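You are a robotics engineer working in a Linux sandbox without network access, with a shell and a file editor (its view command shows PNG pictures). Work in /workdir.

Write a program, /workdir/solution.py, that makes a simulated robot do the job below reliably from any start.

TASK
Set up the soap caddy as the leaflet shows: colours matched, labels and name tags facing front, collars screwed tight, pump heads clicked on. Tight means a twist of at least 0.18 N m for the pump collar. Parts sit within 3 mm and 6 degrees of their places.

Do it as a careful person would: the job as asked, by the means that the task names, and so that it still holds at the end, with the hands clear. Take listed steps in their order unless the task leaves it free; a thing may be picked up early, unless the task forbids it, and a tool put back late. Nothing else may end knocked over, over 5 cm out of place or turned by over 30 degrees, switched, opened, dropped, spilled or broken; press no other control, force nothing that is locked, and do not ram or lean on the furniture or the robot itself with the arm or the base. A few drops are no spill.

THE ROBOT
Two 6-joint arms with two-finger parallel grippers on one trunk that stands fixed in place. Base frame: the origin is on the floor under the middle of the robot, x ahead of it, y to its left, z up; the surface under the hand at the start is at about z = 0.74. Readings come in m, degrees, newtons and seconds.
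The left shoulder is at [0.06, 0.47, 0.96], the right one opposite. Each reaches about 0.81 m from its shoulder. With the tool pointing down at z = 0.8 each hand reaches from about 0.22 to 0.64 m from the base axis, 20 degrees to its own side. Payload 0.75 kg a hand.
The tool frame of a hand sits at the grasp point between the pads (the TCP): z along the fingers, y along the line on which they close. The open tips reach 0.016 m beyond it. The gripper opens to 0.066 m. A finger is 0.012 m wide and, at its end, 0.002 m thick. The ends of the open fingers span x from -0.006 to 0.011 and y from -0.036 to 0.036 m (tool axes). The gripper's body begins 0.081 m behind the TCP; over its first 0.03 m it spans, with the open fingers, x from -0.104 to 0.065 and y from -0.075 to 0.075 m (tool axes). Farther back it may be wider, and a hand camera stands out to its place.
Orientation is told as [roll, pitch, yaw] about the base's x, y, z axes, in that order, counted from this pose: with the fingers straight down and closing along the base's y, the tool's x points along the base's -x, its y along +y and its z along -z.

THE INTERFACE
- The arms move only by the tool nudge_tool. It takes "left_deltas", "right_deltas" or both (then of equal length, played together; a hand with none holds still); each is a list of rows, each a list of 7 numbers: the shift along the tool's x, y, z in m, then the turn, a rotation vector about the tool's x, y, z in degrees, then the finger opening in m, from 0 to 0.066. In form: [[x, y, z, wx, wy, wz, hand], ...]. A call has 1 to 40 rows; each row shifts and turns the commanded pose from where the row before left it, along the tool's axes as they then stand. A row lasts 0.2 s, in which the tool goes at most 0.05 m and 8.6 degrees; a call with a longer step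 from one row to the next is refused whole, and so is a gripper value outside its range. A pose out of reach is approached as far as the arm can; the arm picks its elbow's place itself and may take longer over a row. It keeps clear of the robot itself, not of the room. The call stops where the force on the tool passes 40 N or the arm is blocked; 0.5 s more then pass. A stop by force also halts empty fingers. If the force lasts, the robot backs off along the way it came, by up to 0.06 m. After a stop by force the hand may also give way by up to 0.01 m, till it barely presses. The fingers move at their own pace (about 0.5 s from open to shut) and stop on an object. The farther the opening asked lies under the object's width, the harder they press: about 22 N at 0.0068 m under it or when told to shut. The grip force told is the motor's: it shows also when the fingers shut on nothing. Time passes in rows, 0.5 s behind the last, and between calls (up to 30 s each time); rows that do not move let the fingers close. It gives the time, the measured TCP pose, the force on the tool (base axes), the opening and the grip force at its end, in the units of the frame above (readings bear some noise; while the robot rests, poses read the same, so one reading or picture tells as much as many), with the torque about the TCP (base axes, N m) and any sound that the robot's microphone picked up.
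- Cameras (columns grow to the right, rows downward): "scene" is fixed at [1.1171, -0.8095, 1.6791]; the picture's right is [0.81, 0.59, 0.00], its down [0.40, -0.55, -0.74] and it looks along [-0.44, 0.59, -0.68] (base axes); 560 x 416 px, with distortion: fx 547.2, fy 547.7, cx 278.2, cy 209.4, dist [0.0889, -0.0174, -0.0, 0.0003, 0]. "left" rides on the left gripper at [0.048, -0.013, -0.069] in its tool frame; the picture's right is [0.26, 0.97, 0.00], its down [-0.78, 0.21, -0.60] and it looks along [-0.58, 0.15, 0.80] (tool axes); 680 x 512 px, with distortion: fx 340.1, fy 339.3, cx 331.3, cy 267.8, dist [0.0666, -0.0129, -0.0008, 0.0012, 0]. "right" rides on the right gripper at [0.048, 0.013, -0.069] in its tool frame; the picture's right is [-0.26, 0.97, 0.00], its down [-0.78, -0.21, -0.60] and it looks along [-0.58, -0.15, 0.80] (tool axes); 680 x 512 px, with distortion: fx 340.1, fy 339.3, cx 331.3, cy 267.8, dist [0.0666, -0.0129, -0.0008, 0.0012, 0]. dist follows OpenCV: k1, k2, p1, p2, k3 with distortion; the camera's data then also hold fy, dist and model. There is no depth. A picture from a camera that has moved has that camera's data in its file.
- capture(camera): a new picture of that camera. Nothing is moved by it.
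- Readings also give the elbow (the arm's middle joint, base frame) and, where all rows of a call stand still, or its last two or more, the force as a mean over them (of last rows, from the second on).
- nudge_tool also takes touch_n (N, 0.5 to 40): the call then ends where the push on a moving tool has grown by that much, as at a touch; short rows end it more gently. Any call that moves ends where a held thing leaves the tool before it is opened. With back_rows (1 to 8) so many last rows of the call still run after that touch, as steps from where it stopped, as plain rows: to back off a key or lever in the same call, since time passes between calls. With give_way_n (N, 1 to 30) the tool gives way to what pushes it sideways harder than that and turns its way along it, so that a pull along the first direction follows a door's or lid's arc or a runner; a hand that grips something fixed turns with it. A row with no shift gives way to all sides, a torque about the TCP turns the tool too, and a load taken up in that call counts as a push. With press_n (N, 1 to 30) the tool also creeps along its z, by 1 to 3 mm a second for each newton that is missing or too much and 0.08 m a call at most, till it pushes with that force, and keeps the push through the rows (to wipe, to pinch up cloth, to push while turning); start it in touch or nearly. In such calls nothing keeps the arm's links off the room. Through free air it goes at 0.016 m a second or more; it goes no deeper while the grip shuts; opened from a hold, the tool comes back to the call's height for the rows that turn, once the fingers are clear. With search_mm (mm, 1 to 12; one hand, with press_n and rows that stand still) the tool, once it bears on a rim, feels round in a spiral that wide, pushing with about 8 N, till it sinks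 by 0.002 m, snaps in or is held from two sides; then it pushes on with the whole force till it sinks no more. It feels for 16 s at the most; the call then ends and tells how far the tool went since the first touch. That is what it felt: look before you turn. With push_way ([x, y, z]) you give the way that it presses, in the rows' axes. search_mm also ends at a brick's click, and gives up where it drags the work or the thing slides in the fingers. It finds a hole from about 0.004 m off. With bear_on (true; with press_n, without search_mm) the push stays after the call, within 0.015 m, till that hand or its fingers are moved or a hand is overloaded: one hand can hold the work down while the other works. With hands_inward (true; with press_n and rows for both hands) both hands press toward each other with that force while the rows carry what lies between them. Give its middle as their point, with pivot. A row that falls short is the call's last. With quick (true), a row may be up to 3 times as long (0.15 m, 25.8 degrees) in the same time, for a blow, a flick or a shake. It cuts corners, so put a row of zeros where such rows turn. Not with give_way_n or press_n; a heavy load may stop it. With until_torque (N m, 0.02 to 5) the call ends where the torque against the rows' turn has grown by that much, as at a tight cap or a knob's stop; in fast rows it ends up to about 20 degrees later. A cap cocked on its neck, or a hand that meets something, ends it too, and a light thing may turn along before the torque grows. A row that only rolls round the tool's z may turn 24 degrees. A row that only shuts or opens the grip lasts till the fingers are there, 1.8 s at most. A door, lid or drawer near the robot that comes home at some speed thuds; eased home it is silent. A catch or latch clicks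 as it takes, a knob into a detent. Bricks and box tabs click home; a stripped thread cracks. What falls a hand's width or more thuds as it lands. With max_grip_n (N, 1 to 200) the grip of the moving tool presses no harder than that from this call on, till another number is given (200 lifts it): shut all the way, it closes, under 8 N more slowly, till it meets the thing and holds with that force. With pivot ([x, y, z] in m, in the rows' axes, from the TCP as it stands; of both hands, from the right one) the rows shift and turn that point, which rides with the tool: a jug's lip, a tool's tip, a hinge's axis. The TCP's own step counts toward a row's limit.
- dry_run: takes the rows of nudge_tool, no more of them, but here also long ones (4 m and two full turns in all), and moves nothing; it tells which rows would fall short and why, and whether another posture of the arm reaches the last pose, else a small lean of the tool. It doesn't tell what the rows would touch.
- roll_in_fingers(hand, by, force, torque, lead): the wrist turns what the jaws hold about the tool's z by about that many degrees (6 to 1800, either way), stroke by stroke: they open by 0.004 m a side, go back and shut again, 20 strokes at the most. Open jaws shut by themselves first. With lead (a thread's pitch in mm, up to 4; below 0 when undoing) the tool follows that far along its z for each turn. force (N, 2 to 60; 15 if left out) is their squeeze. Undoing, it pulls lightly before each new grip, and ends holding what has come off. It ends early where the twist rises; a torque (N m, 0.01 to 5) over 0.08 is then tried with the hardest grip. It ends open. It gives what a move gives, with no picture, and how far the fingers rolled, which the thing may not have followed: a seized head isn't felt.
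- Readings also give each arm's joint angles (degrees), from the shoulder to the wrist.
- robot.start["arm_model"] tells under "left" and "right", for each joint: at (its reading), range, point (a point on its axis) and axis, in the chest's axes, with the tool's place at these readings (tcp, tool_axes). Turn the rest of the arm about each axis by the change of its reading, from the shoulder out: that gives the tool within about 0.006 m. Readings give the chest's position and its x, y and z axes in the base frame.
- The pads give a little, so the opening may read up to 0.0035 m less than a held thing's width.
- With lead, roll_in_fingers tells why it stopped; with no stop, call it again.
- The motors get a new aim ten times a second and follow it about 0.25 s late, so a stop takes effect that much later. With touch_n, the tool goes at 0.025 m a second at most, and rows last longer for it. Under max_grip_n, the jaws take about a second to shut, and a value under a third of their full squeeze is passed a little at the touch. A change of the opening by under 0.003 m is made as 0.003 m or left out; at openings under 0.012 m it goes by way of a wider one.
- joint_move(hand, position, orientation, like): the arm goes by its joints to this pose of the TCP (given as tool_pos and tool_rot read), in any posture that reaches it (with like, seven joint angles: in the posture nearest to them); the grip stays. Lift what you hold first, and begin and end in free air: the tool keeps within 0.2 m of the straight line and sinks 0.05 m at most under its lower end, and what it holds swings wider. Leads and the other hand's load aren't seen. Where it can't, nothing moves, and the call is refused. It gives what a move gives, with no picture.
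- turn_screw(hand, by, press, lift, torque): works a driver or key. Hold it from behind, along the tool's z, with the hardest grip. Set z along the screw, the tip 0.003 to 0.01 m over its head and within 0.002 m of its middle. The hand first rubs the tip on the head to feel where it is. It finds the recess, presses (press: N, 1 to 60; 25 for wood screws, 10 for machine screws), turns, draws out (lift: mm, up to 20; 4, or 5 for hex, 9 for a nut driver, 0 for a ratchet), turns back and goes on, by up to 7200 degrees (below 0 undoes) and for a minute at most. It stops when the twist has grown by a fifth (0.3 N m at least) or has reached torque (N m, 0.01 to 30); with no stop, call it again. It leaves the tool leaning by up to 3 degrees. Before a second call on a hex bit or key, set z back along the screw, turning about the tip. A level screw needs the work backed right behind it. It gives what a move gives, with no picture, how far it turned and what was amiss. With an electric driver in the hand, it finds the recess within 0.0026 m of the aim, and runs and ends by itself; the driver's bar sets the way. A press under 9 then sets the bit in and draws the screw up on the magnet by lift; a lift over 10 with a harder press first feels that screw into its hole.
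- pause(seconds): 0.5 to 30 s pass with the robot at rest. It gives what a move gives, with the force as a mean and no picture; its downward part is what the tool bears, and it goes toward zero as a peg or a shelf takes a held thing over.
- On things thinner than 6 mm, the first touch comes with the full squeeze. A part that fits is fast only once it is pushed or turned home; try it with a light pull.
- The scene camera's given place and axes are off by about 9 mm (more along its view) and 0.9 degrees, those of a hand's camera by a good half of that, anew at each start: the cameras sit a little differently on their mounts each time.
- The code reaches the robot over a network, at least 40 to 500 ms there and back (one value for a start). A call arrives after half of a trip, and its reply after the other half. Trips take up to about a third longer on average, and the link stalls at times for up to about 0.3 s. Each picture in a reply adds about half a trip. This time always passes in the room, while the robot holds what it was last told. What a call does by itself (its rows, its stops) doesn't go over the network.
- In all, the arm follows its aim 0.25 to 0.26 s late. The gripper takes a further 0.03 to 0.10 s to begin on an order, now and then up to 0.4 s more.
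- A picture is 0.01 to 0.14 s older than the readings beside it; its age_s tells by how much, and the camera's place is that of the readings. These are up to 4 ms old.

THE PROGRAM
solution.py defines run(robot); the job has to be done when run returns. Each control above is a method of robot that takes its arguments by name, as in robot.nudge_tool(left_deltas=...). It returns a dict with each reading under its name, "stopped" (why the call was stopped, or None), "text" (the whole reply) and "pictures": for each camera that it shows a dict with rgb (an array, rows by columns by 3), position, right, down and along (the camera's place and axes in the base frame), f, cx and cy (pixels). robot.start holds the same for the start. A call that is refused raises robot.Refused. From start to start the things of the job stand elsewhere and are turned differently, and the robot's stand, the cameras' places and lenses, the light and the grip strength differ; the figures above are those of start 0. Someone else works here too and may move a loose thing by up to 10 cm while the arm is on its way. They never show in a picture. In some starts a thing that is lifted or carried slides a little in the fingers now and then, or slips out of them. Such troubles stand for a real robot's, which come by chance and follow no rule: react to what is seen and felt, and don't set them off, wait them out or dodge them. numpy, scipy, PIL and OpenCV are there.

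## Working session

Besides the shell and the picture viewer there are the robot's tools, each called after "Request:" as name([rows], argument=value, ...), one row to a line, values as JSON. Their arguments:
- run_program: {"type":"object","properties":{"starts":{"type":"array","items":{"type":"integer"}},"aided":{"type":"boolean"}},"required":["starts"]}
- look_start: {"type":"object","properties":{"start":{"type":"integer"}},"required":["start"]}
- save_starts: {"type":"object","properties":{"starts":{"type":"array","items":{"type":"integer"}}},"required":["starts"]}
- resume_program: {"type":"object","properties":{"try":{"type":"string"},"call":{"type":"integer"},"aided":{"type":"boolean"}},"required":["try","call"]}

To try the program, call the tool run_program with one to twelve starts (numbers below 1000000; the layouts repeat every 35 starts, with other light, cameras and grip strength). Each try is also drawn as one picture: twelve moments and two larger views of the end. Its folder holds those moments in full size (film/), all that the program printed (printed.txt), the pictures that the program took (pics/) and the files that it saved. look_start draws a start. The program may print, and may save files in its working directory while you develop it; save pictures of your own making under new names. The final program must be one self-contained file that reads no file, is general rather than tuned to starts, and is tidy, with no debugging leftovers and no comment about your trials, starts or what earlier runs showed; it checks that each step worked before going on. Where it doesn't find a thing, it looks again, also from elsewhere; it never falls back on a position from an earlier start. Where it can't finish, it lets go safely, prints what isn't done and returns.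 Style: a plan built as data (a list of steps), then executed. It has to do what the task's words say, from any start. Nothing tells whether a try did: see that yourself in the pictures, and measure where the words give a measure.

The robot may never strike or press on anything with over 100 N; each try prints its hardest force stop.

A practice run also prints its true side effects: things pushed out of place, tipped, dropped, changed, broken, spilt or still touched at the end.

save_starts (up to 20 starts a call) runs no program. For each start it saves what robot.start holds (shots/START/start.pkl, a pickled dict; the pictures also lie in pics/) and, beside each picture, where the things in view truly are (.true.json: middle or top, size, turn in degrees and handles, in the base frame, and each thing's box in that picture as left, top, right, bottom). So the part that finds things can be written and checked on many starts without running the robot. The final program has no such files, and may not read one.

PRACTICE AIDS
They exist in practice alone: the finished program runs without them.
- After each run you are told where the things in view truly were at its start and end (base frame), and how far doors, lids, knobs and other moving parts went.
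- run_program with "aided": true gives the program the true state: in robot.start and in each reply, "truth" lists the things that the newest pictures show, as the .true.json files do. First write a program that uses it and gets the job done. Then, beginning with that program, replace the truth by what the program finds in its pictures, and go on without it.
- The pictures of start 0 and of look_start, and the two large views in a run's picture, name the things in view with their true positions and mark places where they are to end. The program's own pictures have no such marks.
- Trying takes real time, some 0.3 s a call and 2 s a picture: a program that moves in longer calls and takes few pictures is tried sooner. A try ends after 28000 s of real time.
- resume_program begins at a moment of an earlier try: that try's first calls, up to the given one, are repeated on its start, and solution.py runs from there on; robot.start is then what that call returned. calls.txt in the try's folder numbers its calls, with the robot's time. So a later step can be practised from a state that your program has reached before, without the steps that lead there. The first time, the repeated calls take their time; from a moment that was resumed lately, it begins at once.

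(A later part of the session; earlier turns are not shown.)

```bash
cd /workdir; cat dev/j_holds.py dev/e_parts.py
```

```text
# ---------------------------------------------------------------------- choosing an arm and a hold

ALL_ROUND, WEAK_COST = range(0, 360, 15), 3.0
Grip = namedtuple("Grip", "point azimuths width depth cost", defaults=(0.0,))
GRIPS = {
    "pocket": [Grip((0, y, CADDY_TOP), ALL_ROUND, 0.0, 19) for y in (-7, 0, 7)],
    "tag": [Grip((0, 0, 30), (0, 180), 44.0, 4), Grip((0, 0, 30), (90, 270), 4.2, 4)],
    "bottle": [Grip((0, 0, 112.5), ALL_ROUND, 23.4, 3)],
    "pump": [Grip((0, 0, 122), ALL_ROUND, 13.2, 4)],
    "collar": [Grip((0, 0, 9), ALL_ROUND, 31.0, 4)],
    "clip": [Grip((0, 0, 8), (0, 180), 21.8, 3),
             Grip((-1.5, 0, 8), [a + b for a in (0, 180) for b in (-45, -32, -20, 20, 32, 45)], 25.5, 4, WEAK_COST),
             Grip((6.7, 3.1, 8), (70, 250), 38.4, 4, WEAK_COST), Grip((6.7, -3.1, 8), (110, 290), 38.4, 4, WEAK_COST)],
    "head": [Grip((0, 0, 9), [a + b for a in (0, 180) for b in range(-30, 31, 15)], 23.6, 4),
             Grip((0, 0, 9), (45, 135, 225, 315), 23.6, 4, 1.0)],
}
HOVER, APPROACH = 35.0, 60.0
RELAY_COST, PASS_COST, DEAR = 2.0, 3.5, 10.0
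STROKE_STEP, STROKE_OPENING, CADDY_GYRATION = 5, 42.0, 68.0
Hold = namedtuple("Hold", "tool point width opening cost is_weak", defaults=(False,))
Leg = namedtuple("Leg", "arm hold site cost passes", defaults=((),))


class Site(namedtuple("Site", "base seat way")):
    """A thing's pose on a base (or in the world), and the straight way by which it leaves, in its own axes."""

    @property
    def frame(self):
        return self.base.frame @ self.seat if self.base else self.seat


def hold_at(point, axes, width, depth, cost, is_weak=False):
    """A hold in a thing's frame: the point between the pads lies at a depth behind the fingers' tips."""
    return Hold(pose(point - axes @ (FINGERTIP - depth * UP), axes), np.array(point), width,
                min(width + 18, 60) if width else 0, cost, is_weak)


HOLDS = {kind: [hold_at(point, leaning(lean, azimuth, camera_up), width, depth,
                        cost + (lean / (35 if kind == "bottle" and not camera_up else 60)) ** 2, cost >= WEAK_COST)
                for point, azimuths, width, depth, cost in grips
                for azimuth, lean, camera_up in itertools.product(azimuths, range(0, 73, 6), (False, True))]
         for kind, grips in GRIPS.items()}
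PASSING_HOLDS = [hold_at((0, 0, 18) - axes[:, 2] * (0, 14, 10), axes, 4.2, 4, 0)
                 for axes in (leaning(lean, 90, False) for lean in range(90, 271, 30))]


def hold_costs(arm, room, holds, sites, checked=True):
    """What it costs an arm to have a thing at each site with each hold; endless where it can't.
    A weak hold will do on open ground only. The hand may graze the margin round its balls at a price."""
    stops = np.array([[site.frame, site.frame @ pose(site.way), raised(site.frame, HOVER)] for site in sites])
    joints, costs = arm.solve(stops[:, None] @ np.array([hold.tool for hold in holds])[:, None])
    twist = np.ptp(joints, axis=2).max(-1)
    costs = np.where(twist < 1.2, costs.max(-1) + 0.5 * twist ** 2, np.inf) + [hold.cost for hold in holds]
    costs[np.ix_([site.base is not None for site in sites], [hold.is_weak for hold in holds])] = np.inf
    openings = np.array([hold.opening for hold in holds])
    for opening in set(openings) if checked else ():
        pairs = np.argwhere(np.isfinite(costs) & (openings == opening))
        for batch in np.array_split(pairs, len(pairs) // 500 + 1) if len(pairs) else ():
            balls = arm.balls(joints[tuple(batch.T)][:, :2].reshape(-1, 6), opening)
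            links, hand = [room.gaps(part, enough).reshape(-1, 2).min(1)
                           for part, enough in zip(np.split(balls, [LINK_BALLS], axis=1), (12.0, 0.5))]
            costs[tuple(batch.T)] += np.where(np.minimum(links, hand + 1.3) < 0, np.inf,
                                              0.03 * (12 - links) ** 2 + (0.5 - hand) ** 2)
    return costs


def thinned(choices, most):
    """Of an arm's holds that can be used and differ in azimuth alone, keep the cheapest few."""
    kept = []
    for arm, holds, costs in choices:
        counts, picks = Counter(), []
        for k in np.argsort(costs)[:np.isfinite(costs).sum()]:
            sort = (holds[k].width, *holds[k].tool[2, :3].round(2))
            counts[sort] += 1
            picks += [k] * (counts[sort] <= most)
        kept.append((arm, [holds[k] for k in picks], costs[picks]))
    return kept


def cheapest(legs):
    return min(legs, key=lambda leg: leg.cost)


def best_legs(choices, room, sites, checked=True):
    """For each site the cheapest leg, out of choices of an arm, its holds and what they cost elsewhere."""
    legs = [Leg(None, None, site, np.inf) for site in sites]
    for arm, holds, elsewhere in choices:
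        if holds:
            for k, costs in enumerate(hold_costs(arm, room, holds, sites, checked) + elsewhere):
                if costs.min() < legs[k].cost:
                    legs[k] = Leg(arm, holds[costs.argmin()], sites[k], costs.min())
    return legs


def choices_at(arms, room, kind, site, failed=()):
    """Each arm with the holds and what they cost at a site; they cost more for being like those that have failed."""
    axes = np.array([hold.tool[:3, :3] for hold in HOLDS[kind]])
    shunned = sum(2 * np.exp(((axes * hold.tool[:3, :3]).sum((1, 2)) - 3) / 0.08) for hold in failed)
    return [(arm, HOLDS[kind], hold_costs(arm, room, HOLDS[kind], [site])[0] + shunned) for arm in arms]


def plan_carry(arms, room, kind, fetch, goals, rests, relays=3):
    """The first leg of the best way to one of the goals, given the choices for fetching the thing. The way may
    lead by rests, where the thing is put down and taken anew. If there is none, the cost is endless."""
    best = cheapest(best_legs(thinned(fetch, 24), room, goals))
    if best.cost < RELAY_COST + 2 or not rests():
        return best
    fetch, bring = thinned(fetch, 2), thinned(choices_at(arms, room, kind, goals[0]), 2)
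    hopes = [first.cost + second.cost + RELAY_COST
             for first, second in zip(best_legs(fetch, room, rests(), False), best_legs(bring, room, rests(), False))]
    order = [k for k in np.argsort(hopes) if np.isfinite(hopes[k])]
    while order and hopes[order[0]] < best.cost - 0.3:
        sites, order = [rests()[k] for k in order[:60]], order[60:]
        for first, second in zip(best_legs(fetch, room, sites), best_legs(bring, room, sites)):
            best = cheapest([best, first._replace(cost=first.cost + second.cost + RELAY_COST)])
    if best.cost < DEAR or relays < 2:
        return best
    by_bearing = {(leg.arm, leg.site.base, round(yaw_of(leg.site.frame) / 30)): leg
                  for leg in sorted(best_legs(fetch, room, rests()), key=lambda leg: -leg.cost) if leg.cost < best.cost}
    firsts = list(by_bearing.values())
    if not firsts:
        return best
    costs = {arm: hold_costs(arm, room, HOLDS[kind], [leg.site for leg in firsts])
             + [[leg.cost + RELAY_COST] for leg in firsts] for arm in arms}
    second = plan_carry(arms, room, kind, [(arm, HOLDS[kind], costs[arm].min(0)) for arm in arms], goals, rests,
                        relays - 1)
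    if second.cost < best.cost:
        first = firsts[costs[second.arm][:, [hold is second.hold for hold in HOLDS[kind]]].argmin()]
        return first._replace(cost=second.cost)
    return best


def easiest(arms, room, kind, site):
    return best_legs([(arm, HOLDS[kind], 0) for arm in arms], room, [site])[0]


def plan_passes(first, last):
    """The leg on which a tag goes from one leg's arm and hold to another's, from hand to hand in the air."""
    if not np.isfinite(first.cost + last.cost):
        return Leg(None, None, last.site, np.inf)

    def crowding(holds):
        ways = np.array([hold.tool[:3, 2] for hold in (first.hold, *holds, last.hold)])
        return (ways[1:] * ways[:-1]).sum(1).max()

    others = min(itertools.product(PASSING_HOLDS, repeat=1 if first.arm is last.arm else 2), key=crowding)
    return Leg(first.arm, first.hold, last.site, first.cost + last.cost + PASS_COST, (*others, last.hold))


def plan_meeting(giver, room, hold):
    """The joint angles at which an arm best offers what it has, for the other arm to take with a hold; or None."""
    taker, chance, count = giver.other, np.random.default_rng(0), 6000
    middle = (giver.shoulder.frame[1, 3] + taker.shoulder.frame[1, 3]) / 2
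    frames = np.tile(np.eye(4), (count, 1, 1))
    frames[:, :3, :3] = Rotation.from_quat(chance.normal(size=(count, 4))).as_matrix()
    frames[:, :3, 3] = chance.uniform((-30, middle - 60, 130), (60, middle + 60, 230), (count, 3))
    (giving, costs), (taking, more) = [
        arm.solve(frames[:, None] @ np.array([tool, tool @ pose(-APPROACH * UP)]))
        for arm, tool in ((giver, inverse(giver.held.local)), (taker, hold.tool))]
    costs = costs.max(1) + more.max(1) + 0.05 * ((giving[:, 0] - giver.joints) ** 2).sum(1)
    costs += 2 * (np.ptp(giving, axis=1).max(1) + np.ptp(taking, axis=1).max(1))
    for k in np.argsort(costs)[:np.isfinite(costs).sum()]:
        hands = giver.balls(giving[k], giver.hold.opening), taker.balls(taking[k], hold.opening)
        if room.gaps(np.array(hands)).min() > 20 and Room([], hands[0][0]).gaps(hands[1]).min() > 0:
            return giving[k, 0]
    return None


def free_spots(room, kind, frames):
    """Sites at those of the frames where a thing stands free, however it is turned."""
    reach = np.linalg.norm(SHAPES[kind].start[:, :2], axis=1).max()
    skin = np.vstack([circle(radius, z)[::2] for radius in (reach, reach / 2, 0)
                      for z in np.arange(10, SHAPES[kind].start[:, 2].max() + 25, 14)])
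    gaps = room.gaps(np.array([np.c_[carry(frame, skin), np.full(len(skin), 8.5)] for frame in frames]))
    return [Site(None, frame @ upright(0, 0, 0, yaw), 25 * UP) for frame, gap in zip(frames, gaps) if gap > 0
            for yaw in range(0, 360, 30)]


def plan_stroke(arms, room, centre):
    """The arm and the tool poses, STROKE_STEP apart, for the longest easy clockwise turn of a collar."""
    best, count = (0, None, None), 360 // STROKE_STEP
    for arm, lean, camera_up in itertools.product(arms, range(0, 61, 6), (False, True)):
        tools = np.array([pose(centre + 8 * UP - axes @ (FINGERTIP - 4 * UP), axes) for axes in (
            leaning(lean, -STROKE_STEP * k, camera_up) for k in range(count))])
        joints, costs = arm.solve(tools)
        costs = np.maximum(costs, arm.solve(raised(tools, HOVER))[1])
        able = np.isfinite(costs)
        if able.any():
            costs[able] += np.where(room.gaps(arm.balls(joints[able], STROKE_OPENING), enough=2.0) > 0, 0, np.inf)
        costs[np.abs(joints - np.roll(joints, 1, axis=0)).max(1) > 0.3] = np.inf
        for first in np.flatnonzero(np.isfinite(costs)):
            span = (first + np.arange(count // 2 + 1)) % count
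            span = span[np.isfinite(costs[span].cumsum())]
            worth = (len(span) - 1) / (1 + 0.5 * costs[span].mean() + (lean / 60) ** 2)
            if worth > best[0]:
                best = (worth, arm, pose(-centre) @ tools[span])
    return best[1:]


def pocket_holds():
    """The holds in which shut fingers fit into a pocket, each with how far they may go from there toward
    its walls at -x and -y, and toward those at +x and +y."""
    blades = np.vstack([np.linspace(*solid, 60).reshape(-1, 3) for solid in fingers(0, [BLADE]).solids])
    holds = []
    for hold in HOLDS["pocket"]:
        inside = carry(hold.tool, blades)
        inside = inside[inside[:, 2] < CADDY_TOP, :2]
        if np.abs(inside).max() < POCKET_HALF - 2.5 and tilt_of(hold.tool) > 131:
            holds.append((hold, -POCKET_HALF - inside.min(0), POCKET_HALF - inside.max(0)))
    return holds


def pulls_toward(caddy, target):
    """Pulls at the caddy's pockets: how far off the target each leaves it, the pocket and the pull in the
    caddy's axes, the walls that the fingers bear on, and the caddy's pose after it."""
    wanted = step_between(np.eye(4), inverse(caddy.frame) @ target)[[0, 1, 5]] * [1, 1, CADDY_GYRATION]
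    for pocket in np.array([(POCKET_X, y) for y in (-PITCH, 0, PITCH)]):
        walls = np.zeros(2)
        for _ in range(3):
            x, y = pocket + POCKET_HALF * walls
            effect = np.linalg.pinv([[1, 0, -y / CADDY_GYRATION], [0, 1, x / CADDY_GYRATION]])
            pull = np.linalg.lstsq(effect, wanted, rcond=None)[0]
            walls = np.sign(pull) * (np.abs(unit(pull)) > 0.4)
        for share in (1, 0.75, 0.55, 0.4, 0.25):
            step = share * effect @ pull
            end = caddy.frame @ upright(*step[:2], 0, np.degrees(step[2] / CADDY_GYRATION))
            if abs(step[2]) < 0.35 * CADDY_GYRATION:
                yield size(wanted - step), pocket, share * pull, walls, upright(*end[:2, 3], 0, yaw_of(end))


def plan_pull(arms, room, caddy, target):
    """The best pull of the caddy toward a pose: its leg, the fingers' way to the pocket's wall, the pull
    from there, and the caddy's pose after it."""
    rim = skin_of("caddy", np.eye(4), 4.0)
    rim, holds, best = rim[np.abs(rim[:, 2] - 8) < 2], pocket_holds(), (np.inf,)

    def clearance(frame):
        return room.gaps(np.c_[carry(frame, rim), np.zeros(len(rim))][None])[0]

    for left_over, pocket, pull, walls, end in sorted(pulls_toward(caddy, target), key=lambda option: option[0]):
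        if left_over < best[0] and clearance(end) > min(2, clearance(caddy.frame)):
            site = Site(caddy, upright(*pocket, 0), np.r_[pull + 12 * walls, 0])
            leg = best_legs([(arm, [hold for hold, _, _ in holds], 0) for arm in arms], room, [site])[0]
            if left_over + 2 * leg.cost < best[0]:
                slack = next(np.where(walls > 0, high, low) * abs(walls) for hold, low, high in holds if hold is leg.hold)
                best = (left_over + 2 * leg.cost, leg, np.r_[slack, 0], np.r_[pull, 0], end)
    if not np.isfinite(best[0]):
        raise Trouble("the caddy is out of reach")
    return best[1:]


# ---------------------------------------------------------------------- the kit

COLOURS = ("teal", "orange", "purple")
TONES = {"teal": unit([0, -1, 0.1]), "orange": unit([0, 0.8, -0.6]), "purple": unit([0, 0.3, 0.95]),
         "caddy": unit([0, 0.75, -0.65]), "tray": unit([0, 0.75, -0.65]), "head": -BRIGHT}
PITCH, POCKET_X, POCKET_HALF, SLOT_X, CADDY_TOP = 72.0, -10.0, 25.4, 35.1, 34.0
TRAY_HALF, TRAY_FLOOR, BOTTLE_TOP = (150.0, 135.0), 4.0, 119.0
TRAYS = np.array([(50.0, -290.0), (50.0, 290.0)])
FIXTURES = [("tray", upright(*middle, 0), ((0.3, 0.3, 0.05), 0.05)) for middle in TRAYS] + [
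    ("leaflet", np.eye(4), ((2, 2, 0.05), (0.05, 0.05, 0.5))),
    ("rack", upright(-62, 290, 0), ((0.5, 0.5, 0.05), (0.05, 0.05, 0.2))),
    *[("pump", upright(-62, 290 + y, 8), ((1.5, 1.5, 0.2), (1, 1, 0))) for y in (-PITCH, 0, PITCH)]]
LOOSE_PARTS = [("caddy", None), *itertools.product(("bottle", "tag", "clip"), COLOURS),
               *itertools.product(("head", "collar", "holder"), [None] * 3)]


def kit_shapes():
    slab = box(-45.2, 45.2, -112.2, 112.2, 0, CADDY_TOP)
    holes = [ring for y in (-PITCH, 0, PITCH) for ring in (
        rounded(POCKET_HALF, POCKET_HALF, 6.1, CADDY_TOP, POCKET_X, y),
        box(SLOT_X - 2.2, SLOT_X + 2.2, y - 22.3, y + 22.3, 0, CADDY_TOP)[1])]
    label = np.array([(25, 16.8, 92.3), (25, -16.8, 92.3), (25, -16.8, 44.8), (25, 16.8, 44.8)])
    nozzle = [circle(radius, x)[:, [2, 0, 1]] + [0, 0, z] for radius, x, z in ((5.3, 8, 16.9), (3.05, 39.5, 14.2))]
    prong = np.array([(5.3, 10.9), (-8.4, 10.9), (-11.3, 9.8), (-7.3, 7.15), (6.5, 7.15)])
    corner = np.array([(11.6, 6), (5.3, 10.9), (6.5, 7.15)])
    sheet = [np.array([(x, 210.3, z), (x - 2, 210.3, z), (x - 2, -210.3, z), (x, -210.3, z)])
             for x, z in ((-99.5, 4.4), (-251.3, 265.1))]
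    return {
        "caddy": Shape([slab], [(slab[1], 1)] + [(ring, -1) for ring in holes]),
        "tray": Shape([[rounded(*TRAY_HALF, 11.8, z) for z in (0, 9.8)]]),
        "rack": Shape([box(-17.1, 17.1, -112.2, 112.2, 114.4, 118.4)], creases=True),
        "holder": Shape([box(-4, 4, -24, 24, 0, 12)]),
        "leaflet": Shape([sheet]),
        "bottle": Shape([[rounded(25, 25, 9.5, 0), rounded(25, 25, 9.5, 97.9), circle(13, 105)],
                         turned((11.7, 103), (11.7, BOTTLE_TOP))], [(circle(9.6, BOTTLE_TOP), -1), (label, 1)]),
        "tag": Shape([box(-2, 2, -22, 22, 0, 36)], creases=True),
        "pump": Shape([turned((12.1, 111.5), (12.1, 113.1)), turned((6.6, 113.1), (6.6, 128.5)),
                       turned((3.9, 128.5), (3.9, 142), (3.1, 143)), turned((2, 70), (8, 83.4), (8, 111.5)),
                       turned((2, 0), (2, 70))], [(circle(12.1, 113.1), 0)]),
        "collar": Shape([turned((15.8, 0), (15.8, 14.8), (15.1, 16))], [(circle(6.5, 16), 0), (circle(15.1, 16), 0)]),
        "head": Shape([turned((11.8, 0), (11.8, 16)), turned((13, 16), (13, 18.9), (11, 21)), nozzle]),
        "clip": Shape([prism(piece[::way] * [1, way], 0, 12) for piece in (prong, corner) for way in (1, -1)]
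                      + [prism([(11.6, 6), (6.5, 7.15), (6.5, -7.15), (11.6, -6)], 0, 12),
                         box(10.6, 24.7, -3.6, 3.6, 0, 12)]),
    }


SHAPES = kit_shapes()


def block(half_x, half_y, low, high, radius=0.0, x=0.0, y=0.0, slope=0.0):
    """An upright block with rounded sides, as its frame, its half sizes and the sides' radius."""
    return (pose((x, y, 0), about("y", slope)) @ upright(0, 0, (low + high) / 2),
            np.array([half_x, half_y, (high - low) / 2]), radius)


def rod(radius, low, high):
    return block(radius, radius, low, high, radius)


BULK = {
    "caddy": [block(45.2, 112.2, 0, CADDY_TOP)],
    "tray": [],
    "holder": [block(6, 26, 0, 12)],
    "rack": [block(17.1, 112.2, 114, 118.4)] + [block(17.1, 3, 0, 114, y=y) for y in (-109.2, 109.2)],
    "leaflet": [block(5, 213, 0, 309, x=-98, slope=-30.2)],
    "bottle": [block(25, 25, 0, 101, 6), rod(12, 101, BOTTLE_TOP)],
    "tag": [block(2.1, 22, 0, 36)],
    "pump": [rod(2, 0, 70), rod(8, 70, 111.5), rod(12.1, 111.5, 113.1), rod(6.6, 113.1, 128.5), rod(3.9, 128.5, 143)],
    "collar": [rod(15.8, 0, 16)],
    "head": [rod(13, 0, 21), block(15, 4.5, 11, 21, x=25)],
    "clip": [block(11.5, 10.9, 0, 12), block(7, 3.6, 0, 12, x=17.7)],
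}
```

```bash
cd /workdir; cat dev/h_cell.py dev/i_find.py
```

```text
# ---------------------------------------------------------------------- the table and what is on it

PARKED = joints_for(pose((330, 0, 110), TOOL_DOWN))[0]


class Thing(Body):
    """A part of the kit. It is lost while its place is not known, and missed by pictures that should show it."""

    def __init__(self, belief, kind, local, doubt, colour=None):
        super().__init__(belief, None, local, doubt, SHAPES[kind], TONES.get(colour or kind))
        self.kind, self.colour, self.missed, self.failed_holds = kind, colour, 0, []
        self.lost = self.is_fast = self.is_faint = False
        self.last_site = self.next_site = None

    def __str__(self):
        return f"{self.colour} {self.kind}" if self.colour else self.kind


def flat(shift, turn):
    """The doubt of something that stands on a level surface."""
    return spread((shift, shift, 0.05), (0.05, 0.05, turn))


def ground(x, y):
    """The height of the surface at a spot."""
    return TRAY_FLOOR * (np.abs(TRAYS - (x, y)) < TRAY_HALF).all(1).any()


def spots(xs, ys):
    return [upright(x, y, ground(x, y)) for x in xs for y in ys]


class Cell:
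    """The robot, the kit, and looking at the kit."""

    def __init__(self, robot, kit):
        """kit: the pose of the world's frame in the robot's base frame, roughly."""
        self.robot, self.belief = robot, Belief()
        self.stand = Body(self.belief, None, inverse(kit), spread(0, 0))
        self.stand.loosen(spread((14, 14, 3), (0.2, 0.2, 0.9)), kit[:3, 3])
        self.arms = {side: Arm(robot, self.belief, self.stand, side) for side in SIGN}
        for side, arm in self.arms.items():
            arm.other = self.arms["left" if side == "right" else "right"]
        self.things = [Thing(self.belief, kind, frame, spread(*doubt)) for kind, frame, doubt in FIXTURES]
        for kind, colour in LOOSE_PARTS:
            self.things.append(Thing(self.belief, kind, np.eye(4), spread(0, 0), colour))
            self.things[-1].lost = True
        self.caddy, = self.all("caddy")

    def all(self, kind, colour=None):
        return [thing for thing in self.things if thing.kind == kind and colour in (None, thing.colour)]

    def holder_of(self, thing):
        return next((arm for arm in self.arms.values() if arm.held is thing), None)

    def shot(self, arm):
        view = View(self.robot.capture(camera=arm.side)["pictures"][arm.side])
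        return Shot(view, arm.camera, [(arm.tool, 1.0), (arm.other.tool, 2.0), (arm.other.palm, 4.0)], self.things)

    def fit(self, shot, things):
        """Fit things to a picture, first those whose places are well known, then the others one by one.
        Returns how well each that should show there matches; a bottle is also borne out by what sits on it."""
        doubts = {thing: thing.doubt_against(thing.parent) for thing in things
                  if thing.kind != "holder" and not thing.lost and shot.may_show(thing) and len(shot.outline(thing)) >= 12}
        known = [thing for thing in doubts if doubts[thing] < 1.3]
        is_unsure, kept = known and known[0].doubt_against(shot.camera) > 6, self.belief.keep()
        matches = self.fit_together(shot, known, 0.6 if is_unsure else 0.45)
        if is_unsure and max((matches[thing] for thing in known if thing.kind == "tray"), default=1) < 0.65:
            self.belief.restore(kept)
            return {}
        for thing in sorted(doubts, key=doubts.get):
            if thing not in matches and (doubts[thing] < 3 or shot.share_shown(thing) > 0.55):
                matches.update(self.fit_together(shot, [thing], 0.45 if doubts[thing] < 3 else 0.65))
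        for thing in matches:
            if thing.kind == "head" and self.turn_spout(shot, thing):
                matches.update(self.fit_together(shot, [thing], 0.0))
        for thing, match in list(matches.items()):
            if thing.parent in matches and thing.parent is not self.caddy:
                matches[thing.parent] = max(matches[thing.parent], match)
        for thing, match in matches.items():
            if match > 0.5:
                thing.missed = 0
            elif match < 0.3 and (thing.kind, thing.colour) in LOOSE_PARTS and shot.share_shown(thing) > 0.6:
                thing.missed += 1
        return matches

    def fit_together(self, shot, things, least):
        kept, matches = self.belief.keep(), {}
        while things:
            matches.update(settle(self.belief, shot, things))
            worst = min(matches[thing] for thing in things)
            if worst > least:
                break
            self.belief.restore(kept)
            things = [thing for thing in things if matches[thing] > min(least, worst + 0.15)]
        return matches

    def turn_spout(self, shot, head):
        """A head matches fairly well however it is turned: turn it if it matches clearly better so."""
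        local, scores = head.local, {}
        for turn in range(-32, 33, 4):
            head.local = local @ upright(0, 0, 0, turn)
            outline = shot.outline(head)
            scores[turn] = (outline.match(2.5) - 0.5) * len(outline)
        turn = max(scores, key=scores.get)
        is_turned = abs(turn) > 4 and scores[turn] > scores[0] + 8
        head.local = local @ upright(0, 0, 0, turn * is_turned)
        if is_turned:
            print('      spout', turn, np.array(list(scores.values())).round())
            axis = np.r_[0, 0, 0, np.radians(3) * local[:3, 2]]
            head.loosen(np.outer(axis, axis))
        return is_turned

    def look(self, arm, things=None):
        self.last_shot = self.shot(arm)
        return self.fit(self.last_shot, self.things if things is None else things)

    def room(self, arm=None, without=(), later=()):
        """What is in an arm's way: the things, and the other arm where it is and will later be."""
        things = [thing for thing in self.things if thing not in without
                  and not any(thing.rides_on(each.tool) for each in self.arms.values())]
        if arm is None:
            return Room(things)
        balls = arm.other.balls(np.array([arm.other.joints, *later])).reshape(-1, 4)
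        tips = np.r_[carry(arm.other.frame, FINGERTIP), 25]
        return Room(things, np.vstack([balls[balls[:, 3] > 7], tips]) + [0, 0, 0, 8])

    def travel(self, arm, joints, later=()):
        """Take an arm to joint angles by a clear route. The other arm makes way if it stands in that
        route, or where the arm will be later."""
        room = self.room(arm)
        is_free = Room([], room.balls).gaps(arm.balls(np.array([joints, *later]))).min() > 10
        path = route(arm, room, joints) if is_free or arm.other.held else None
        if path is None and not arm.other.held:
            self.park(arm.other)
            path = route(arm, self.room(arm), joints)
        if path is None:
            raise Trouble(f"no clear route for the {arm.side} arm")
        arm.fly(path)

    def park(self, arm):
        path = route(arm, self.room(arm), PARKED)
        if path is None:
            raise Trouble(f"the {arm.side} arm cannot get out of the way")
        arm.fly(path)

    def viewpoint(self, arm, point, distance, rise, across=(), later=(), spare=15.0):
        """Joint angles from which an arm's camera sees a point, as near as may be to a distance and an
        angle of rise, and square to the lines in across; None if there are none. spare: how near the
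        point the line of sight may pass through things."""
        grid = np.array(list(itertools.product(distance * np.array([0.8, 1, 1.25, 1.6]), range(10, 90, 11),
                                               range(0, 360, 20), range(0, 360, 45))))
        far, up, around, roll = grid.T
        axes = Rotation.from_euler("ZYZ", np.c_[around, -90 - up, roll], degrees=True).as_matrix() @ about("x", -8)
        back = np.c_[np.cos(np.radians(around)), np.sin(np.radians(around)), np.tan(np.radians(up))]
        cameras = np.tile(np.eye(4), (len(grid), 1, 1))
        cameras[:, :3, :3], cameras[:, :3, 3] = axes, point + far[:, None] * unit(back)
        joints, costs = arm.solve(cameras @ inverse(arm.camera.local))
        costs += 6 * np.log(far / distance) ** 2 + ((up - rise) / 20) ** 2 + 0.15 * ((joints - arm.joints) ** 2).sum(1)
        costs += 5 * sum((unit(back) @ unit(line)) ** 2 for line in across)
        order = np.argsort(costs)[:np.isfinite(costs).sum()]
        room, screens = self.room(arm, later=later), self.room(arm, [thing for thing in self.things if thing.lost], later)
        for batch in np.array_split(order, len(order) // 60 + 1) if len(order) else ():
            sight = point + np.linspace(spare, far[batch] - 20, 20).T[..., None] * unit(back[batch])[:, None]
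            clear = (room.gaps(arm.balls(joints[batch]), 100.0) > arm.berth + 1) & \
                (screens.gaps(np.concatenate([sight, np.zeros(sight.shape[:2] + (1,))], -1)) > 0)
            if clear.any():
                return joints[batch[clear.argmax()]]
        return None


# ---------------------------------------------------------------------- finding things

TABLE_HEIGHT, DOUBTFUL = 740.0, 2
SCANNED_YAWS = {"caddy": range(-60, 61, 6), "bottle": range(-45, 45, 15), "tag": range(-90, 90, 15),
                "clip": range(0, 360, 15), "head": range(0, 360, 15), "collar": [0], "pump": []}
LOOKOUTS = [(50, -290), (50, 290), (30, 0)] + [(x, y) for x in (180, -40) for y in (-400, -140, 140, 400)]
Print = namedtuple("Print", "x half_width heights plain_heights contrast faces")
PRINTED = {"bottle": Print(25.0, 12, (49, 88), (40, 96), 0.22, 4), "tag": Print(2.0, 15, (26, 28), (21, 33), 0.12, 2)}


class NotFound(Exception):
    """Something was searched for in vain."""


def square(half, pitch):
    """Points on a level grid about the origin."""
    line = np.arange(pitch / 2 - half, half, pitch)
    return np.stack(np.meshgrid(line, line, [0.0]), -1).reshape(-1, 3)


def scan(shot, body, centre, offsets, yaws, blur=2.0):
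    """Try an upright body at offsets from a centre. Returns the best share of its outline on edges, and the pose."""
    best = (0.0, None)
    for yaw in yaws:
        outline = shot.whole_outline(body, upright(*centre, yaw), max(body.shape.radius / 8, 4))
        if len(outline) > 5:
            pixels = shot.view.project(outline.seen + (offsets @ shot.camera.frame[:3, :3])[:, None])
            scores = outline.scores(pixels, blur) / len(outline)
            if scores.max() > best[0]:
                best = (scores.max(), upright(*(centre + offsets[scores.argmax()]), yaw))
    return best


def find_kit(picture):
    """The pose of the kit in the robot's base frame, from its two trays in the scene's picture; or None."""
    belief, view = Belief(), View(picture)
    shot = Shot(view, Body(belief, None, view.stated, spread(6, 0.6)))
    shape = Shape([[carry(frame, ring) for ring in SHAPES["tray"].solids[0]] for kind, frame, _ in FIXTURES[:2]])
    trays = Body(belief, None, np.eye(4), flat(40, 3), shape, TONES["tray"])
    trays.local = scan(shot, trays, np.array([520, 0, TABLE_HEIGHT]), square(260, 6.5), range(-15, 16, 3))[1]
    adjust(belief, shot, [trays], (4, 3, 2, 1.4, 1))
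    return trays.frame if shot.outline(trays).match() > 0.4 else None


def print_contrast(shot, thing, frame):
    """How much brighter the front face is where its print belongs than where it is plain; 0 if not in view."""
    x, half, *strips, _, _ = PRINTED[thing.kind]
    frame = inverse(shot.camera.frame) @ frame
    points = carry(frame, [[(x, y, z) for y in np.linspace(-half, half, 15) for z in heights] for heights in strips])
    pixels = shot.view.project(points)
    clear = (shot.view.shows(pixels) & unscreened(points.reshape(-1, 3), shot.screens(thing)).reshape(2, -1)).all(0)
    if clear.mean() < 0.5 or unit(points[0, 0]) @ frame[:3, 0] > -0.2:
        return 0.0
    return np.subtract(*sample(shot.view.tones, pixels)[:, clear, 0].mean(1))


class Finder(Cell):
    """Finding where things stand."""

    @property
    def missing(self):
        return [thing for thing in self.things if thing.lost and thing.kind != "holder"]

    def nearest_arm(self, point):
        """The arm to look at a point with: a free one if there is one."""
        return min(self.arms.values(), key=lambda arm: size(arm.shoulder.frame[:3, 3] - point) + 1e3 * bool(arm.held))

    def locate(self, thing, across=()):
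        """Look at a thing from one side after another, ever less sure of its place; then search for it.
        The first look is square to the lines in across."""
        middle = carry(thing.frame, thing.shape.middle)
        arm = self.nearest_arm(middle)
        for attempt, arm in enumerate((arm, arm, arm.other)):
            joints = self.viewpoint(arm, middle, 130 + thing.shape.radius, 60, across, spare=thing.shape.radius)
            if joints is not None and not arm.held:
                arm.opening = OPEN
                self.travel(arm, joints)
                if self.look(arm).get(thing, 0) > (0.45 if thing.parent else 0.6):
                    return
                across = [middle - arm.camera.frame[:3, 3]]
                thing.loosen(flat(3 * (attempt + 1), 4 * (attempt + 1)))
        thing.lost, thing.missed = True, 0
        self.find_lost(middle[:2])

    def review(self):
        """Make sure of the things that pictures have cast doubt on. One that has not moved just shows faintly."""
        for thing in self.things:
            if thing.missed >= DOUBTFUL and not thing.lost and not self.holder_of(thing):
                print('   review', thing)
                before = thing.frame
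                self.locate(thing)
                thing.is_faint = size(step_between(before, thing.frame)[:3]) < 2
        self.find_lost()

    def find_lost(self, near=None):
        """Search the table, from a spot on if one is given, till nothing is missing."""
        for spot in LOOKOUTS if near is None else [near] + sorted(LOOKOUTS, key=lambda spot: size(spot - near)):
            if self.missing:
                self.survey(spot)
        if self.missing:
            raise NotFound("not found: " + ", ".join(map(str, self.missing)))

    def survey(self, spot):
        """Look at a spot of the table from several sides, and seek the lost things in these pictures."""
        point, shots = np.r_[spot, 15.0], []
        arm = self.nearest_arm(point)
        try:
            for distance, rise, across in ((330, 70, []), (260, 55, [(0, 1, 0)]), (260, 60, [(1, 0, 0)])):
                joints = self.viewpoint(arm, point, distance, rise, across, spare=140)
                if joints is not None:
                    arm.opening = 0.0 if arm.held else OPEN
                    self.travel(arm, joints)
                    self.look(arm)
                    shots.append(self.last_shot.frozen())
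            absent = set()
            for thing in self.missing:
                if str(thing) not in absent and not self.seek(thing, point, shots):
                    absent.add(str(thing))
            dbg_survey(self, shots)
        finally:
            if shots:
                self.belief.drop_from(shots[0].camera)

    def seek(self, thing, point, shots):
        """Scan pictures for a thing about a point, and test the likeliest poses in all of them."""
        room = self.room(without=self.missing + self.all("holder"))
        kept, best = self.belief.keep(), (0.6, None)
        for shot in shots:
            hits = []
            for centre in point + square(180, 90):
                centre[2], offsets = ground(*centre[:2]), square(45, 3)
                offsets = offsets[room.gaps(np.c_[centre + offsets + 19 * UP, np.full(len(offsets), 8)][:, None]) > 0]
                if len(offsets) and (centre - shot.camera.frame[:3, 3]) @ shot.camera.frame[:3, 2] > 120:
                    hits.append(scan(shot, thing, centre, offsets, SCANNED_YAWS[thing.kind]))
            for score, frame in sorted(hits, key=lambda hit: -hit[0])[:4]:
                if score > 0.2:
                    match = self.test(thing, frame, shots)
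                    print('      hit', thing, round(score, 2), round(match, 2), thing.frame[:3, 3], round(yaw_of(thing.frame)))
                    if match > best[0]:
                        best = (match, self.belief.keep())
                    self.belief.restore(kept)
            if best[0] > 0.75:
                break
        if best[1]:
            self.belief.restore(best[1])
            thing.loosen(flat(1.5, 2))
            if thing.kind in PRINTED:
                self.face_front(thing, shots)
        return not thing.lost

    def test(self, thing, frame, shots):
        """Put a thing at a pose, fit it to the pictures that show it, and tell how well they bear it out."""
        frame[2, 3] = ground(*frame[:2, 3])
        thing.put(None, frame, flat(3, 6))
        thing.lost = False
        shots = [shot for shot in shots if shot.may_show(thing) and shot.share_shown(thing) > 0.5]
        for shot in shots:
            self.fit_together(shot, [thing], 0.0)
        outlines = [shot.outline(thing) for shot in shots]
        return sum(outline.match() * len(outline) for outline in outlines) / (sum(map(len, outlines)) + 8)

    def face_front(self, thing, shots):
        """Of a thing's like faces, make that one its front which has the print."""
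        mark = PRINTED[thing.kind]
        frames = [thing.local @ upright(0, 0, 0, 360 * k / mark.faces) for k in range(mark.faces)]
        contrasts = [max(print_contrast(shot, thing, frame) for shot in shots) for frame in frames]
        print('      print', thing, np.array(contrasts))
        if max(contrasts) > contrasts[0] + mark.contrast:
            thing.local = frames[np.argmax(contrasts)]
```

```bash
cd /workdir; cat tmp/cl.py tmp/hp.py; cat dev/x_dbg.py; cat exp/full.py
```

```text
import glob,re,sys,numpy as np
np.set_printoptions(precision=1,suppress=True,linewidth=200)
g=lambda s,k=0:np.array([float(x) for x in re.findall(r'\[([^\]]*)\]',s)[k].split()])
for f in sorted(glob.glob('runs/0[5-9][0-9]_start*/log.txt')):
    if f[5:8]<sys.argv[1]: continue
    L=open(f,errors='ignore').read().split('\n'); cur=None
    for l in L:
        if l.startswith('== '): cur=l if 'clip' in l and 'regrip' not in l else None; slid=home=None
        if not cur: continue
        if l.startswith('      slid'): slid=l
        if l.startswith('      home'): home=l
        if (l.startswith('   seated') or l.startswith('TROUBLE')) and home:
            w=cur.split(); s=g(l) if l.startswith('   seated') else None
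            bad= s is None or np.hypot(*s[:2])>2 or abs(s[5])>3.5
            try: tb=g(home,3)
            except: tb=None
            if bad or len(sys.argv)>2: print(f[5:17],w[1][:2],w[3][0],w[5],w[8],'slid',g(slid)[:3],'F',g(slid,1),'home',g(home),'tb',tb,'->',None if s is None else s[[0,1,5]])
            home=None
import re,glob,sys,numpy as np
num=lambda s:[float(x) for x in re.findall(r'-?\d+\.?\d*(?:e-?\d+)?',s)]
rows=[]
for f in sorted(glob.glob('runs/0[56]*_start*/log.txt')):
    if int(f[5:8])<int(sys.argv[1]): continue
    L=open(f,errors='ignore').read().split('\n'); last=None; cur=None
    for l in L:
        m=re.match(r'STEP \d+ click a head onto the (\w+)',l)
        if m: cur=dict(f=f[5:-8],i=['teal','orange','purple'].index(m[1]),before=last,tr=[])
        elif l.startswith('STEP'): cur=None
        if cur is not None and 'after' not in cur:
            m=re.match(r'\s+(obs|reach|down|press \d+) \[([^\]]*)\]',l)
            if m: cur['tr'].append((m[1],num(m[2])[:3]))
            if l.startswith('== head'): cur['hold']=' '.join(l.split()[2:8])
        if 'TRUE' in l:
            last=[num(x) for x in re.findall(r'c\(([^)]*)\)',l)]
            if cur is not None and 'seated' in l and 'after' not in cur: cur['after']=last; rows.append(cur)
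for r in rows:
    if not r['before'] or len(r['before'])<3: continue
    b=r['before'][r['i']]; a=r['after'][r['i']] if len(r['after'])==3 else [99,0,0]
    r['d']=a[0]-b[0]; r['b']=b; r['a']=a
rows=[r for r in rows if 'd' in r]
print(len(rows),np.unique([r['d'] for r in rows],return_counts=True))
for r in sorted(rows,key=lambda r:-r['d'])[:int(sys.argv[2])]:
    print(r['f'],r['i'],r['hold'],r['b'],r['a'],' '.join(f"{k[0]}{k[5:].strip()}({v[0]:.1f},{v[1]:.1f},{v[2]:.1f})" for k,v in r['tr'][:7]))


import pickle, time, os, sys, traceback
np.set_printoptions(precision=2,suppress=True,linewidth=220)
D=np.degrees
import builtins
def print(*a,**k):
    with open('log.txt','a') as f: builtins.print(*a,file=f,**k)
def say(*a): print('FAILED',*a); builtins.print(*a)
def mm(x): return np.r_[x[:3],D(x[3:])]
NPIC=[0]; LOOKS=[]
def overlay(shot,things,name,k=1):
    im=shot.view.rgb.copy()
    for t in things:
        if getattr(t,'lost',False) or not shot.may_show(t): continue
        for p in shot.outline(t,spacing=5.).pixels: cv2.circle(im,tuple((p*8).astype(int)),5,(255,0,0) if getattr(t,'colour',0)!='orange' else (0,0,255),-1,cv2.LINE_AA,3)
    NPIC[0]+=1; cv2.putText(im,f'{NPIC[0]} {name}',(5,20),0,.6,(255,255,0),2)
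    cv2.imwrite(f'o{NPIC[0]:03d}.jpg',im[...,::-1],[1,92])
_note=Arm.note; LOG=[]
_aim_at=Arm.aim_at
def aim_at(self,aim): self._abs=aim.copy(); _aim_at(self,aim)
Arm.aim_at=aim_at
def save_log(): pickle.dump(LOG,open('log.pkl','wb'))
def note(self,reply):
    _note(self,reply); LOG.append((self.side,self.joints,np.array(reply[self.side+'_ft_force']),np.array(reply[self.side+'_moment']),getattr(self,'_abs',None),self.ways.copy(),str(self.held),reply['time'])); self._abs=None
    extra=[l for l in reply['text'].split('\n') if not l.startswith(('left_','right_','time','chest','right joints','left joints','stops so far'))]
    if extra: print('      !',reply['time'],extra)
Arm.note=note
def state(a): s=a.side; r=a.reply; return f"t={r['time']} F={np.array(r[s+'_ft_force'])} M={np.array(r[s+'_moment'])} w={a.width:.1f}/{r[s+'_finger_force']}"
def kit_of(truth):
    b=np.mean([t['centre'] for t in truth if t['name']=='square pump bottle'],0)*1000; p=np.mean([t['centre'] for t in truth if t['name']=='dip tube pump'],0)*1000
    d=p-b; yaw=np.arctan2(d[1],d[0])-np.arctan2(580,-22); R=spin([0,0,yaw]); o=b+R@[40,290,0]; o[2]=740
    return pose(o,R)
def dbg_survey(cell,shots):
    for sh in shots: overlay(sh,cell.things,'survey')
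_look=Cell.look
def look(cell,arm,name=None,things=None):
    name=name or sys._getframe(1).f_code.co_name
    t=time.process_time(); before=arm.frame; m=_look(cell,arm,things)
    print('   look',NPIC[0]+1,name,'tool',mm(step_between(before,arm.frame)),arm.side[0],' '.join(f'{k}:{v:.2f}' for k,v in m.items() if v<.5 or k in(arm.held,arm.other.held) or k.kind=='caddy' or (name=='survey' and k.kind in('tray','rack','leaflet'))),f'{time.process_time()-t:.1f}s')
    overlay(cell.last_shot,cell.things,name); back=inverse(arm.camera.frame)
    LOOKS.append(dict(n=NPIC[0],call=cell.robot.r_calls(),side=arm.side,width=arm.width,tool=back@arm.frame,cam=arm.camera.frame,things=[(t.kind,t.colour,back@t.frame,m.get(t),t is arm.held) for t in cell.things])); pickle.dump(LOOKS[-1],open('looks.pkl','ab')); return m
Cell.look=lambda cell,arm,things=None: look(cell,arm,sys._getframe(1).f_code.co_name,things)
def save_state(cell,name):
    r=cell.robot; cell.robot=None; cell.last_shot=None
    for a in cell.arms.values(): a.robot=None; a.reply={k:v for k,v in a.reply.items() if k!='pictures'}
    import copy
    pickle.dump(dump(cell),open(name+'.pkl','wb')); cell.robot=r
    for a in cell.arms.values(): a.robot=r
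    print('SAVED',name,'call',r.calls)
def dump(cell):
    import io
    class P(pickle.Pickler):
        def persistent_id(self,o):
            if isinstance(o,type) and globals().get(o.__name__) is o and o.__module__==Cell.__module__: return ('class',o.__name__)
            if isinstance(o,Shape):
                for k,v in SHAPES.items():
                    if v is o: return ('shape',k)
    f=io.BytesIO(); P(f).dump(cell); return f.getvalue()
def load_state(path,robot):
    import io
    class U(pickle.Unpickler):
        def persistent_load(self,p): return globals()[p[1]] if p[0]=='class' else SHAPES[p[1]]
    cell=U(io.BytesIO(pickle.load(open(path,'rb')))).load(); cell.robot=robot
    for a in cell.arms.values(): a.robot=robot; a.other=cell.arms['left' if a.side=='right' else 'right']
    return cell
class Counted:
    def __init__(s,r): s.r=r; s.calls=0; s.start=r.start; s.Refused=r.Refused
    def r_calls(s): return s.calls
    def __getattr__(s,n):
        f=getattr(s.r,n)
        def g(**k):
            r=f(**k); s.calls+=1
            if r.get('truth') and 'pictures' in r and r['pictures']: s.truth=r['truth']
            return r
        return g
def sweep(cell,arm,T): cell.travel(arm,arm.solve(T)[0])
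def rel(a,b,T=np.eye(4)): return mm(step_between(T,inverse(b.frame)@a.frame))
def see(cell,a,P,d,rise,az=None,name='see',**k):
    q=cell.viewpoint(a,np.array(P,float),d,rise,[] if az is None else [about('z',az)[:,1]],**k); cell.travel(a,q); return look(cell,a,name)
def calib(cell):
    for a,g in((cell.arms['right'],-1),(cell.arms['left'],1)):
        a.relax()
        see(cell,a,(50,g*290,10),330,70,spare=140); see(cell,a,(60,g*260,10),260,55,90,spare=140); see(cell,a,(30,g*40,30),260,55); see(cell,a,(20,g*290,30),260,60,0,spare=140)

def desc(leg,t):
    z=-(t.frame@leg.hold.tool)[:3,2]; return f"{leg.arm.side} lean {D(np.arccos(min(z[2],1))):.0f} az {D(np.arctan2(z[1],z[0]))%360:.0f} {'up' if leg.hold.tool[2,0]>0 else 'down'} w{leg.hold.width} cost {leg.cost:.2f}"
def inhand(a): return rel(a.held,a.tool,inverse(a.hold.tool))
NAME=dict(tag='name tag',bottle='square pump bottle',pump='dip tube pump',collar='pump collar',head='press-on pump head',clip='lock clip')
MID=dict(tag=(0,0,18),bottle=(0,0,59.5),pump=(0,0,71.5),collar=(0,0,8),head=(13.3,0,10.5),clip=(6.7,0,6))
def err(cell,t):
    c=[(carry(inverse(cell.K),1000*np.array(u['centre']))-carry(t.frame,MID[t.kind]),u) for u in getattr(cell.robot,'truth',[]) if u['name']==NAME[t.kind]]
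    if not c: return 'no truth'
    e,u=min(c,key=lambda x:size(x[0])); return f"truth-belief {e}"
def dbg_shot(cell,arm,shot,name,*a):
    overlay(shot,cell.things,name); print('   look',NPIC[0],name,*a)
def dbg_held(cell,arm,shots,*a):
    for sh in shots: overlay(sh,cell.things,'held')
    print('   look',NPIC[0],'held'+'2'*(len(shots)-1),*a)
def put_in(cell,t,c):
    leg=cell.fetch(t,cell.places(t.kind,c)); cell.deposit(leg.arm,leg.site)
def tr(cell,*ts):
    out=[]
    for t in ts:
        c=[carry(inverse(cell.K),1000*np.array(u['centre'])) for u in cell.robot.truth if u['name']==NAME[t.kind]]
        out.append(f"{t.kind} {min(c,key=lambda x:size(x-carry(t.frame,MID[t.kind]))).round(1) if c else None}")
    return ' '.join(out)
def yaws(cell,arm,force=False):
    if not YAWS or not cell.robot.start.get('truth') or not any(t.parent for t in cell.all('clip')): return ''
    old=cell.robot.truth; cell.robot.capture(camera='scene'); out=[]; T=cell.robot.truth; cell.robot.truth=old
    P=[(carry(inverse(cell.K),1000*np.array(u['centre'])),u) for u in T]; B=[(p,u) for p,u in P if u['name']==NAME['bottle']]
    for p,u in sorted(P,key=lambda x:(x[1]['name'],x[0][1])):
        if u['name'] in (NAME['clip'],NAME['head']) and p[2]>70 and B:
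            q,v=min(B,key=lambda b:abs(b[0][1]-p[1])); k='clip' if 'clip' in u['name'] else 'head'; a=u['yaw']-90-yaw_of(cell.K)
            d=p-about('z',a)@MID[k]-q; out.append(f"{k[0]}({d[0]:.0f},{d[1]:.0f},{u['yaw']-v['yaw']:.0f}d)")
    return 'TRUE '+' '.join(out)
YAWS=True
Thing.failed_holds=[]

def fine(cell,b):
    if not YAWS or not cell.robot.start.get('truth'): return ''
    old=cell.robot.truth; cell.robot.capture(camera='scene'); T=cell.robot.truth; cell.robot.truth=old
    P=[(carry(inverse(cell.K),1000*np.array(u['centre'])),u) for u in T]; B=[(p,u) for p,u in P if u['name']==NAME['bottle']]
    if not B: return ''
    q,v=min(B,key=lambda x:size((x[0]-b.frame[:3,3])[:2])); out=[f"FINE B({q[0]:.1f},{q[1]:.1f} t{v['tilt']})"]
    for k in ('clip','head'):
        for p,u in P:
            if u['name']==NAME[k] and size((p-q)[:2])<35:
                d=p-about('z',u['yaw']-90-yaw_of(cell.K))@MID[k]-q+(0,0,59.5); out.append(f"{k[0]}({d[0]:.1f},{d[1]:.1f},{d[2]:.0f} y{u['yaw']-v['yaw']:.0f} t{u['tilt']})")
    return ' '.join(out).replace(' t0','')
_attempt=Job.attempt
def attempt(cell,step):
    k=PLAN.index(step)
    print('STEP',k,step.text,'call',cell.robot.calls,'t',max(a.reply['time'] for a in cell.arms.values()),'cpu',round(time.process_time()))
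    trouble=_attempt(cell,step)
    if not trouble: save_state(cell,f's{k+1}')
    return trouble
Job.attempt=attempt
def run(robot):
    robot=Counted(robot); first=0
    if RESUME:
        first,robot.calls=RESUME[1:]; cell=load_state(RESUME[0],robot)
    else:
        cell=Job(robot,find_kit(robot.start['pictures']['scene']))
        cell.K=kit_of(robot.start['truth']) if 'truth' in robot.start else np.eye(4)
    robot.truth=robot.start.get('truth',[])
    cell.work(PLAN[first:LAST+1])
    print('DONE','call',robot.calls,'t',max(a.reply['time'] for a in cell.arms.values()),'cpu',round(time.process_time()))
```

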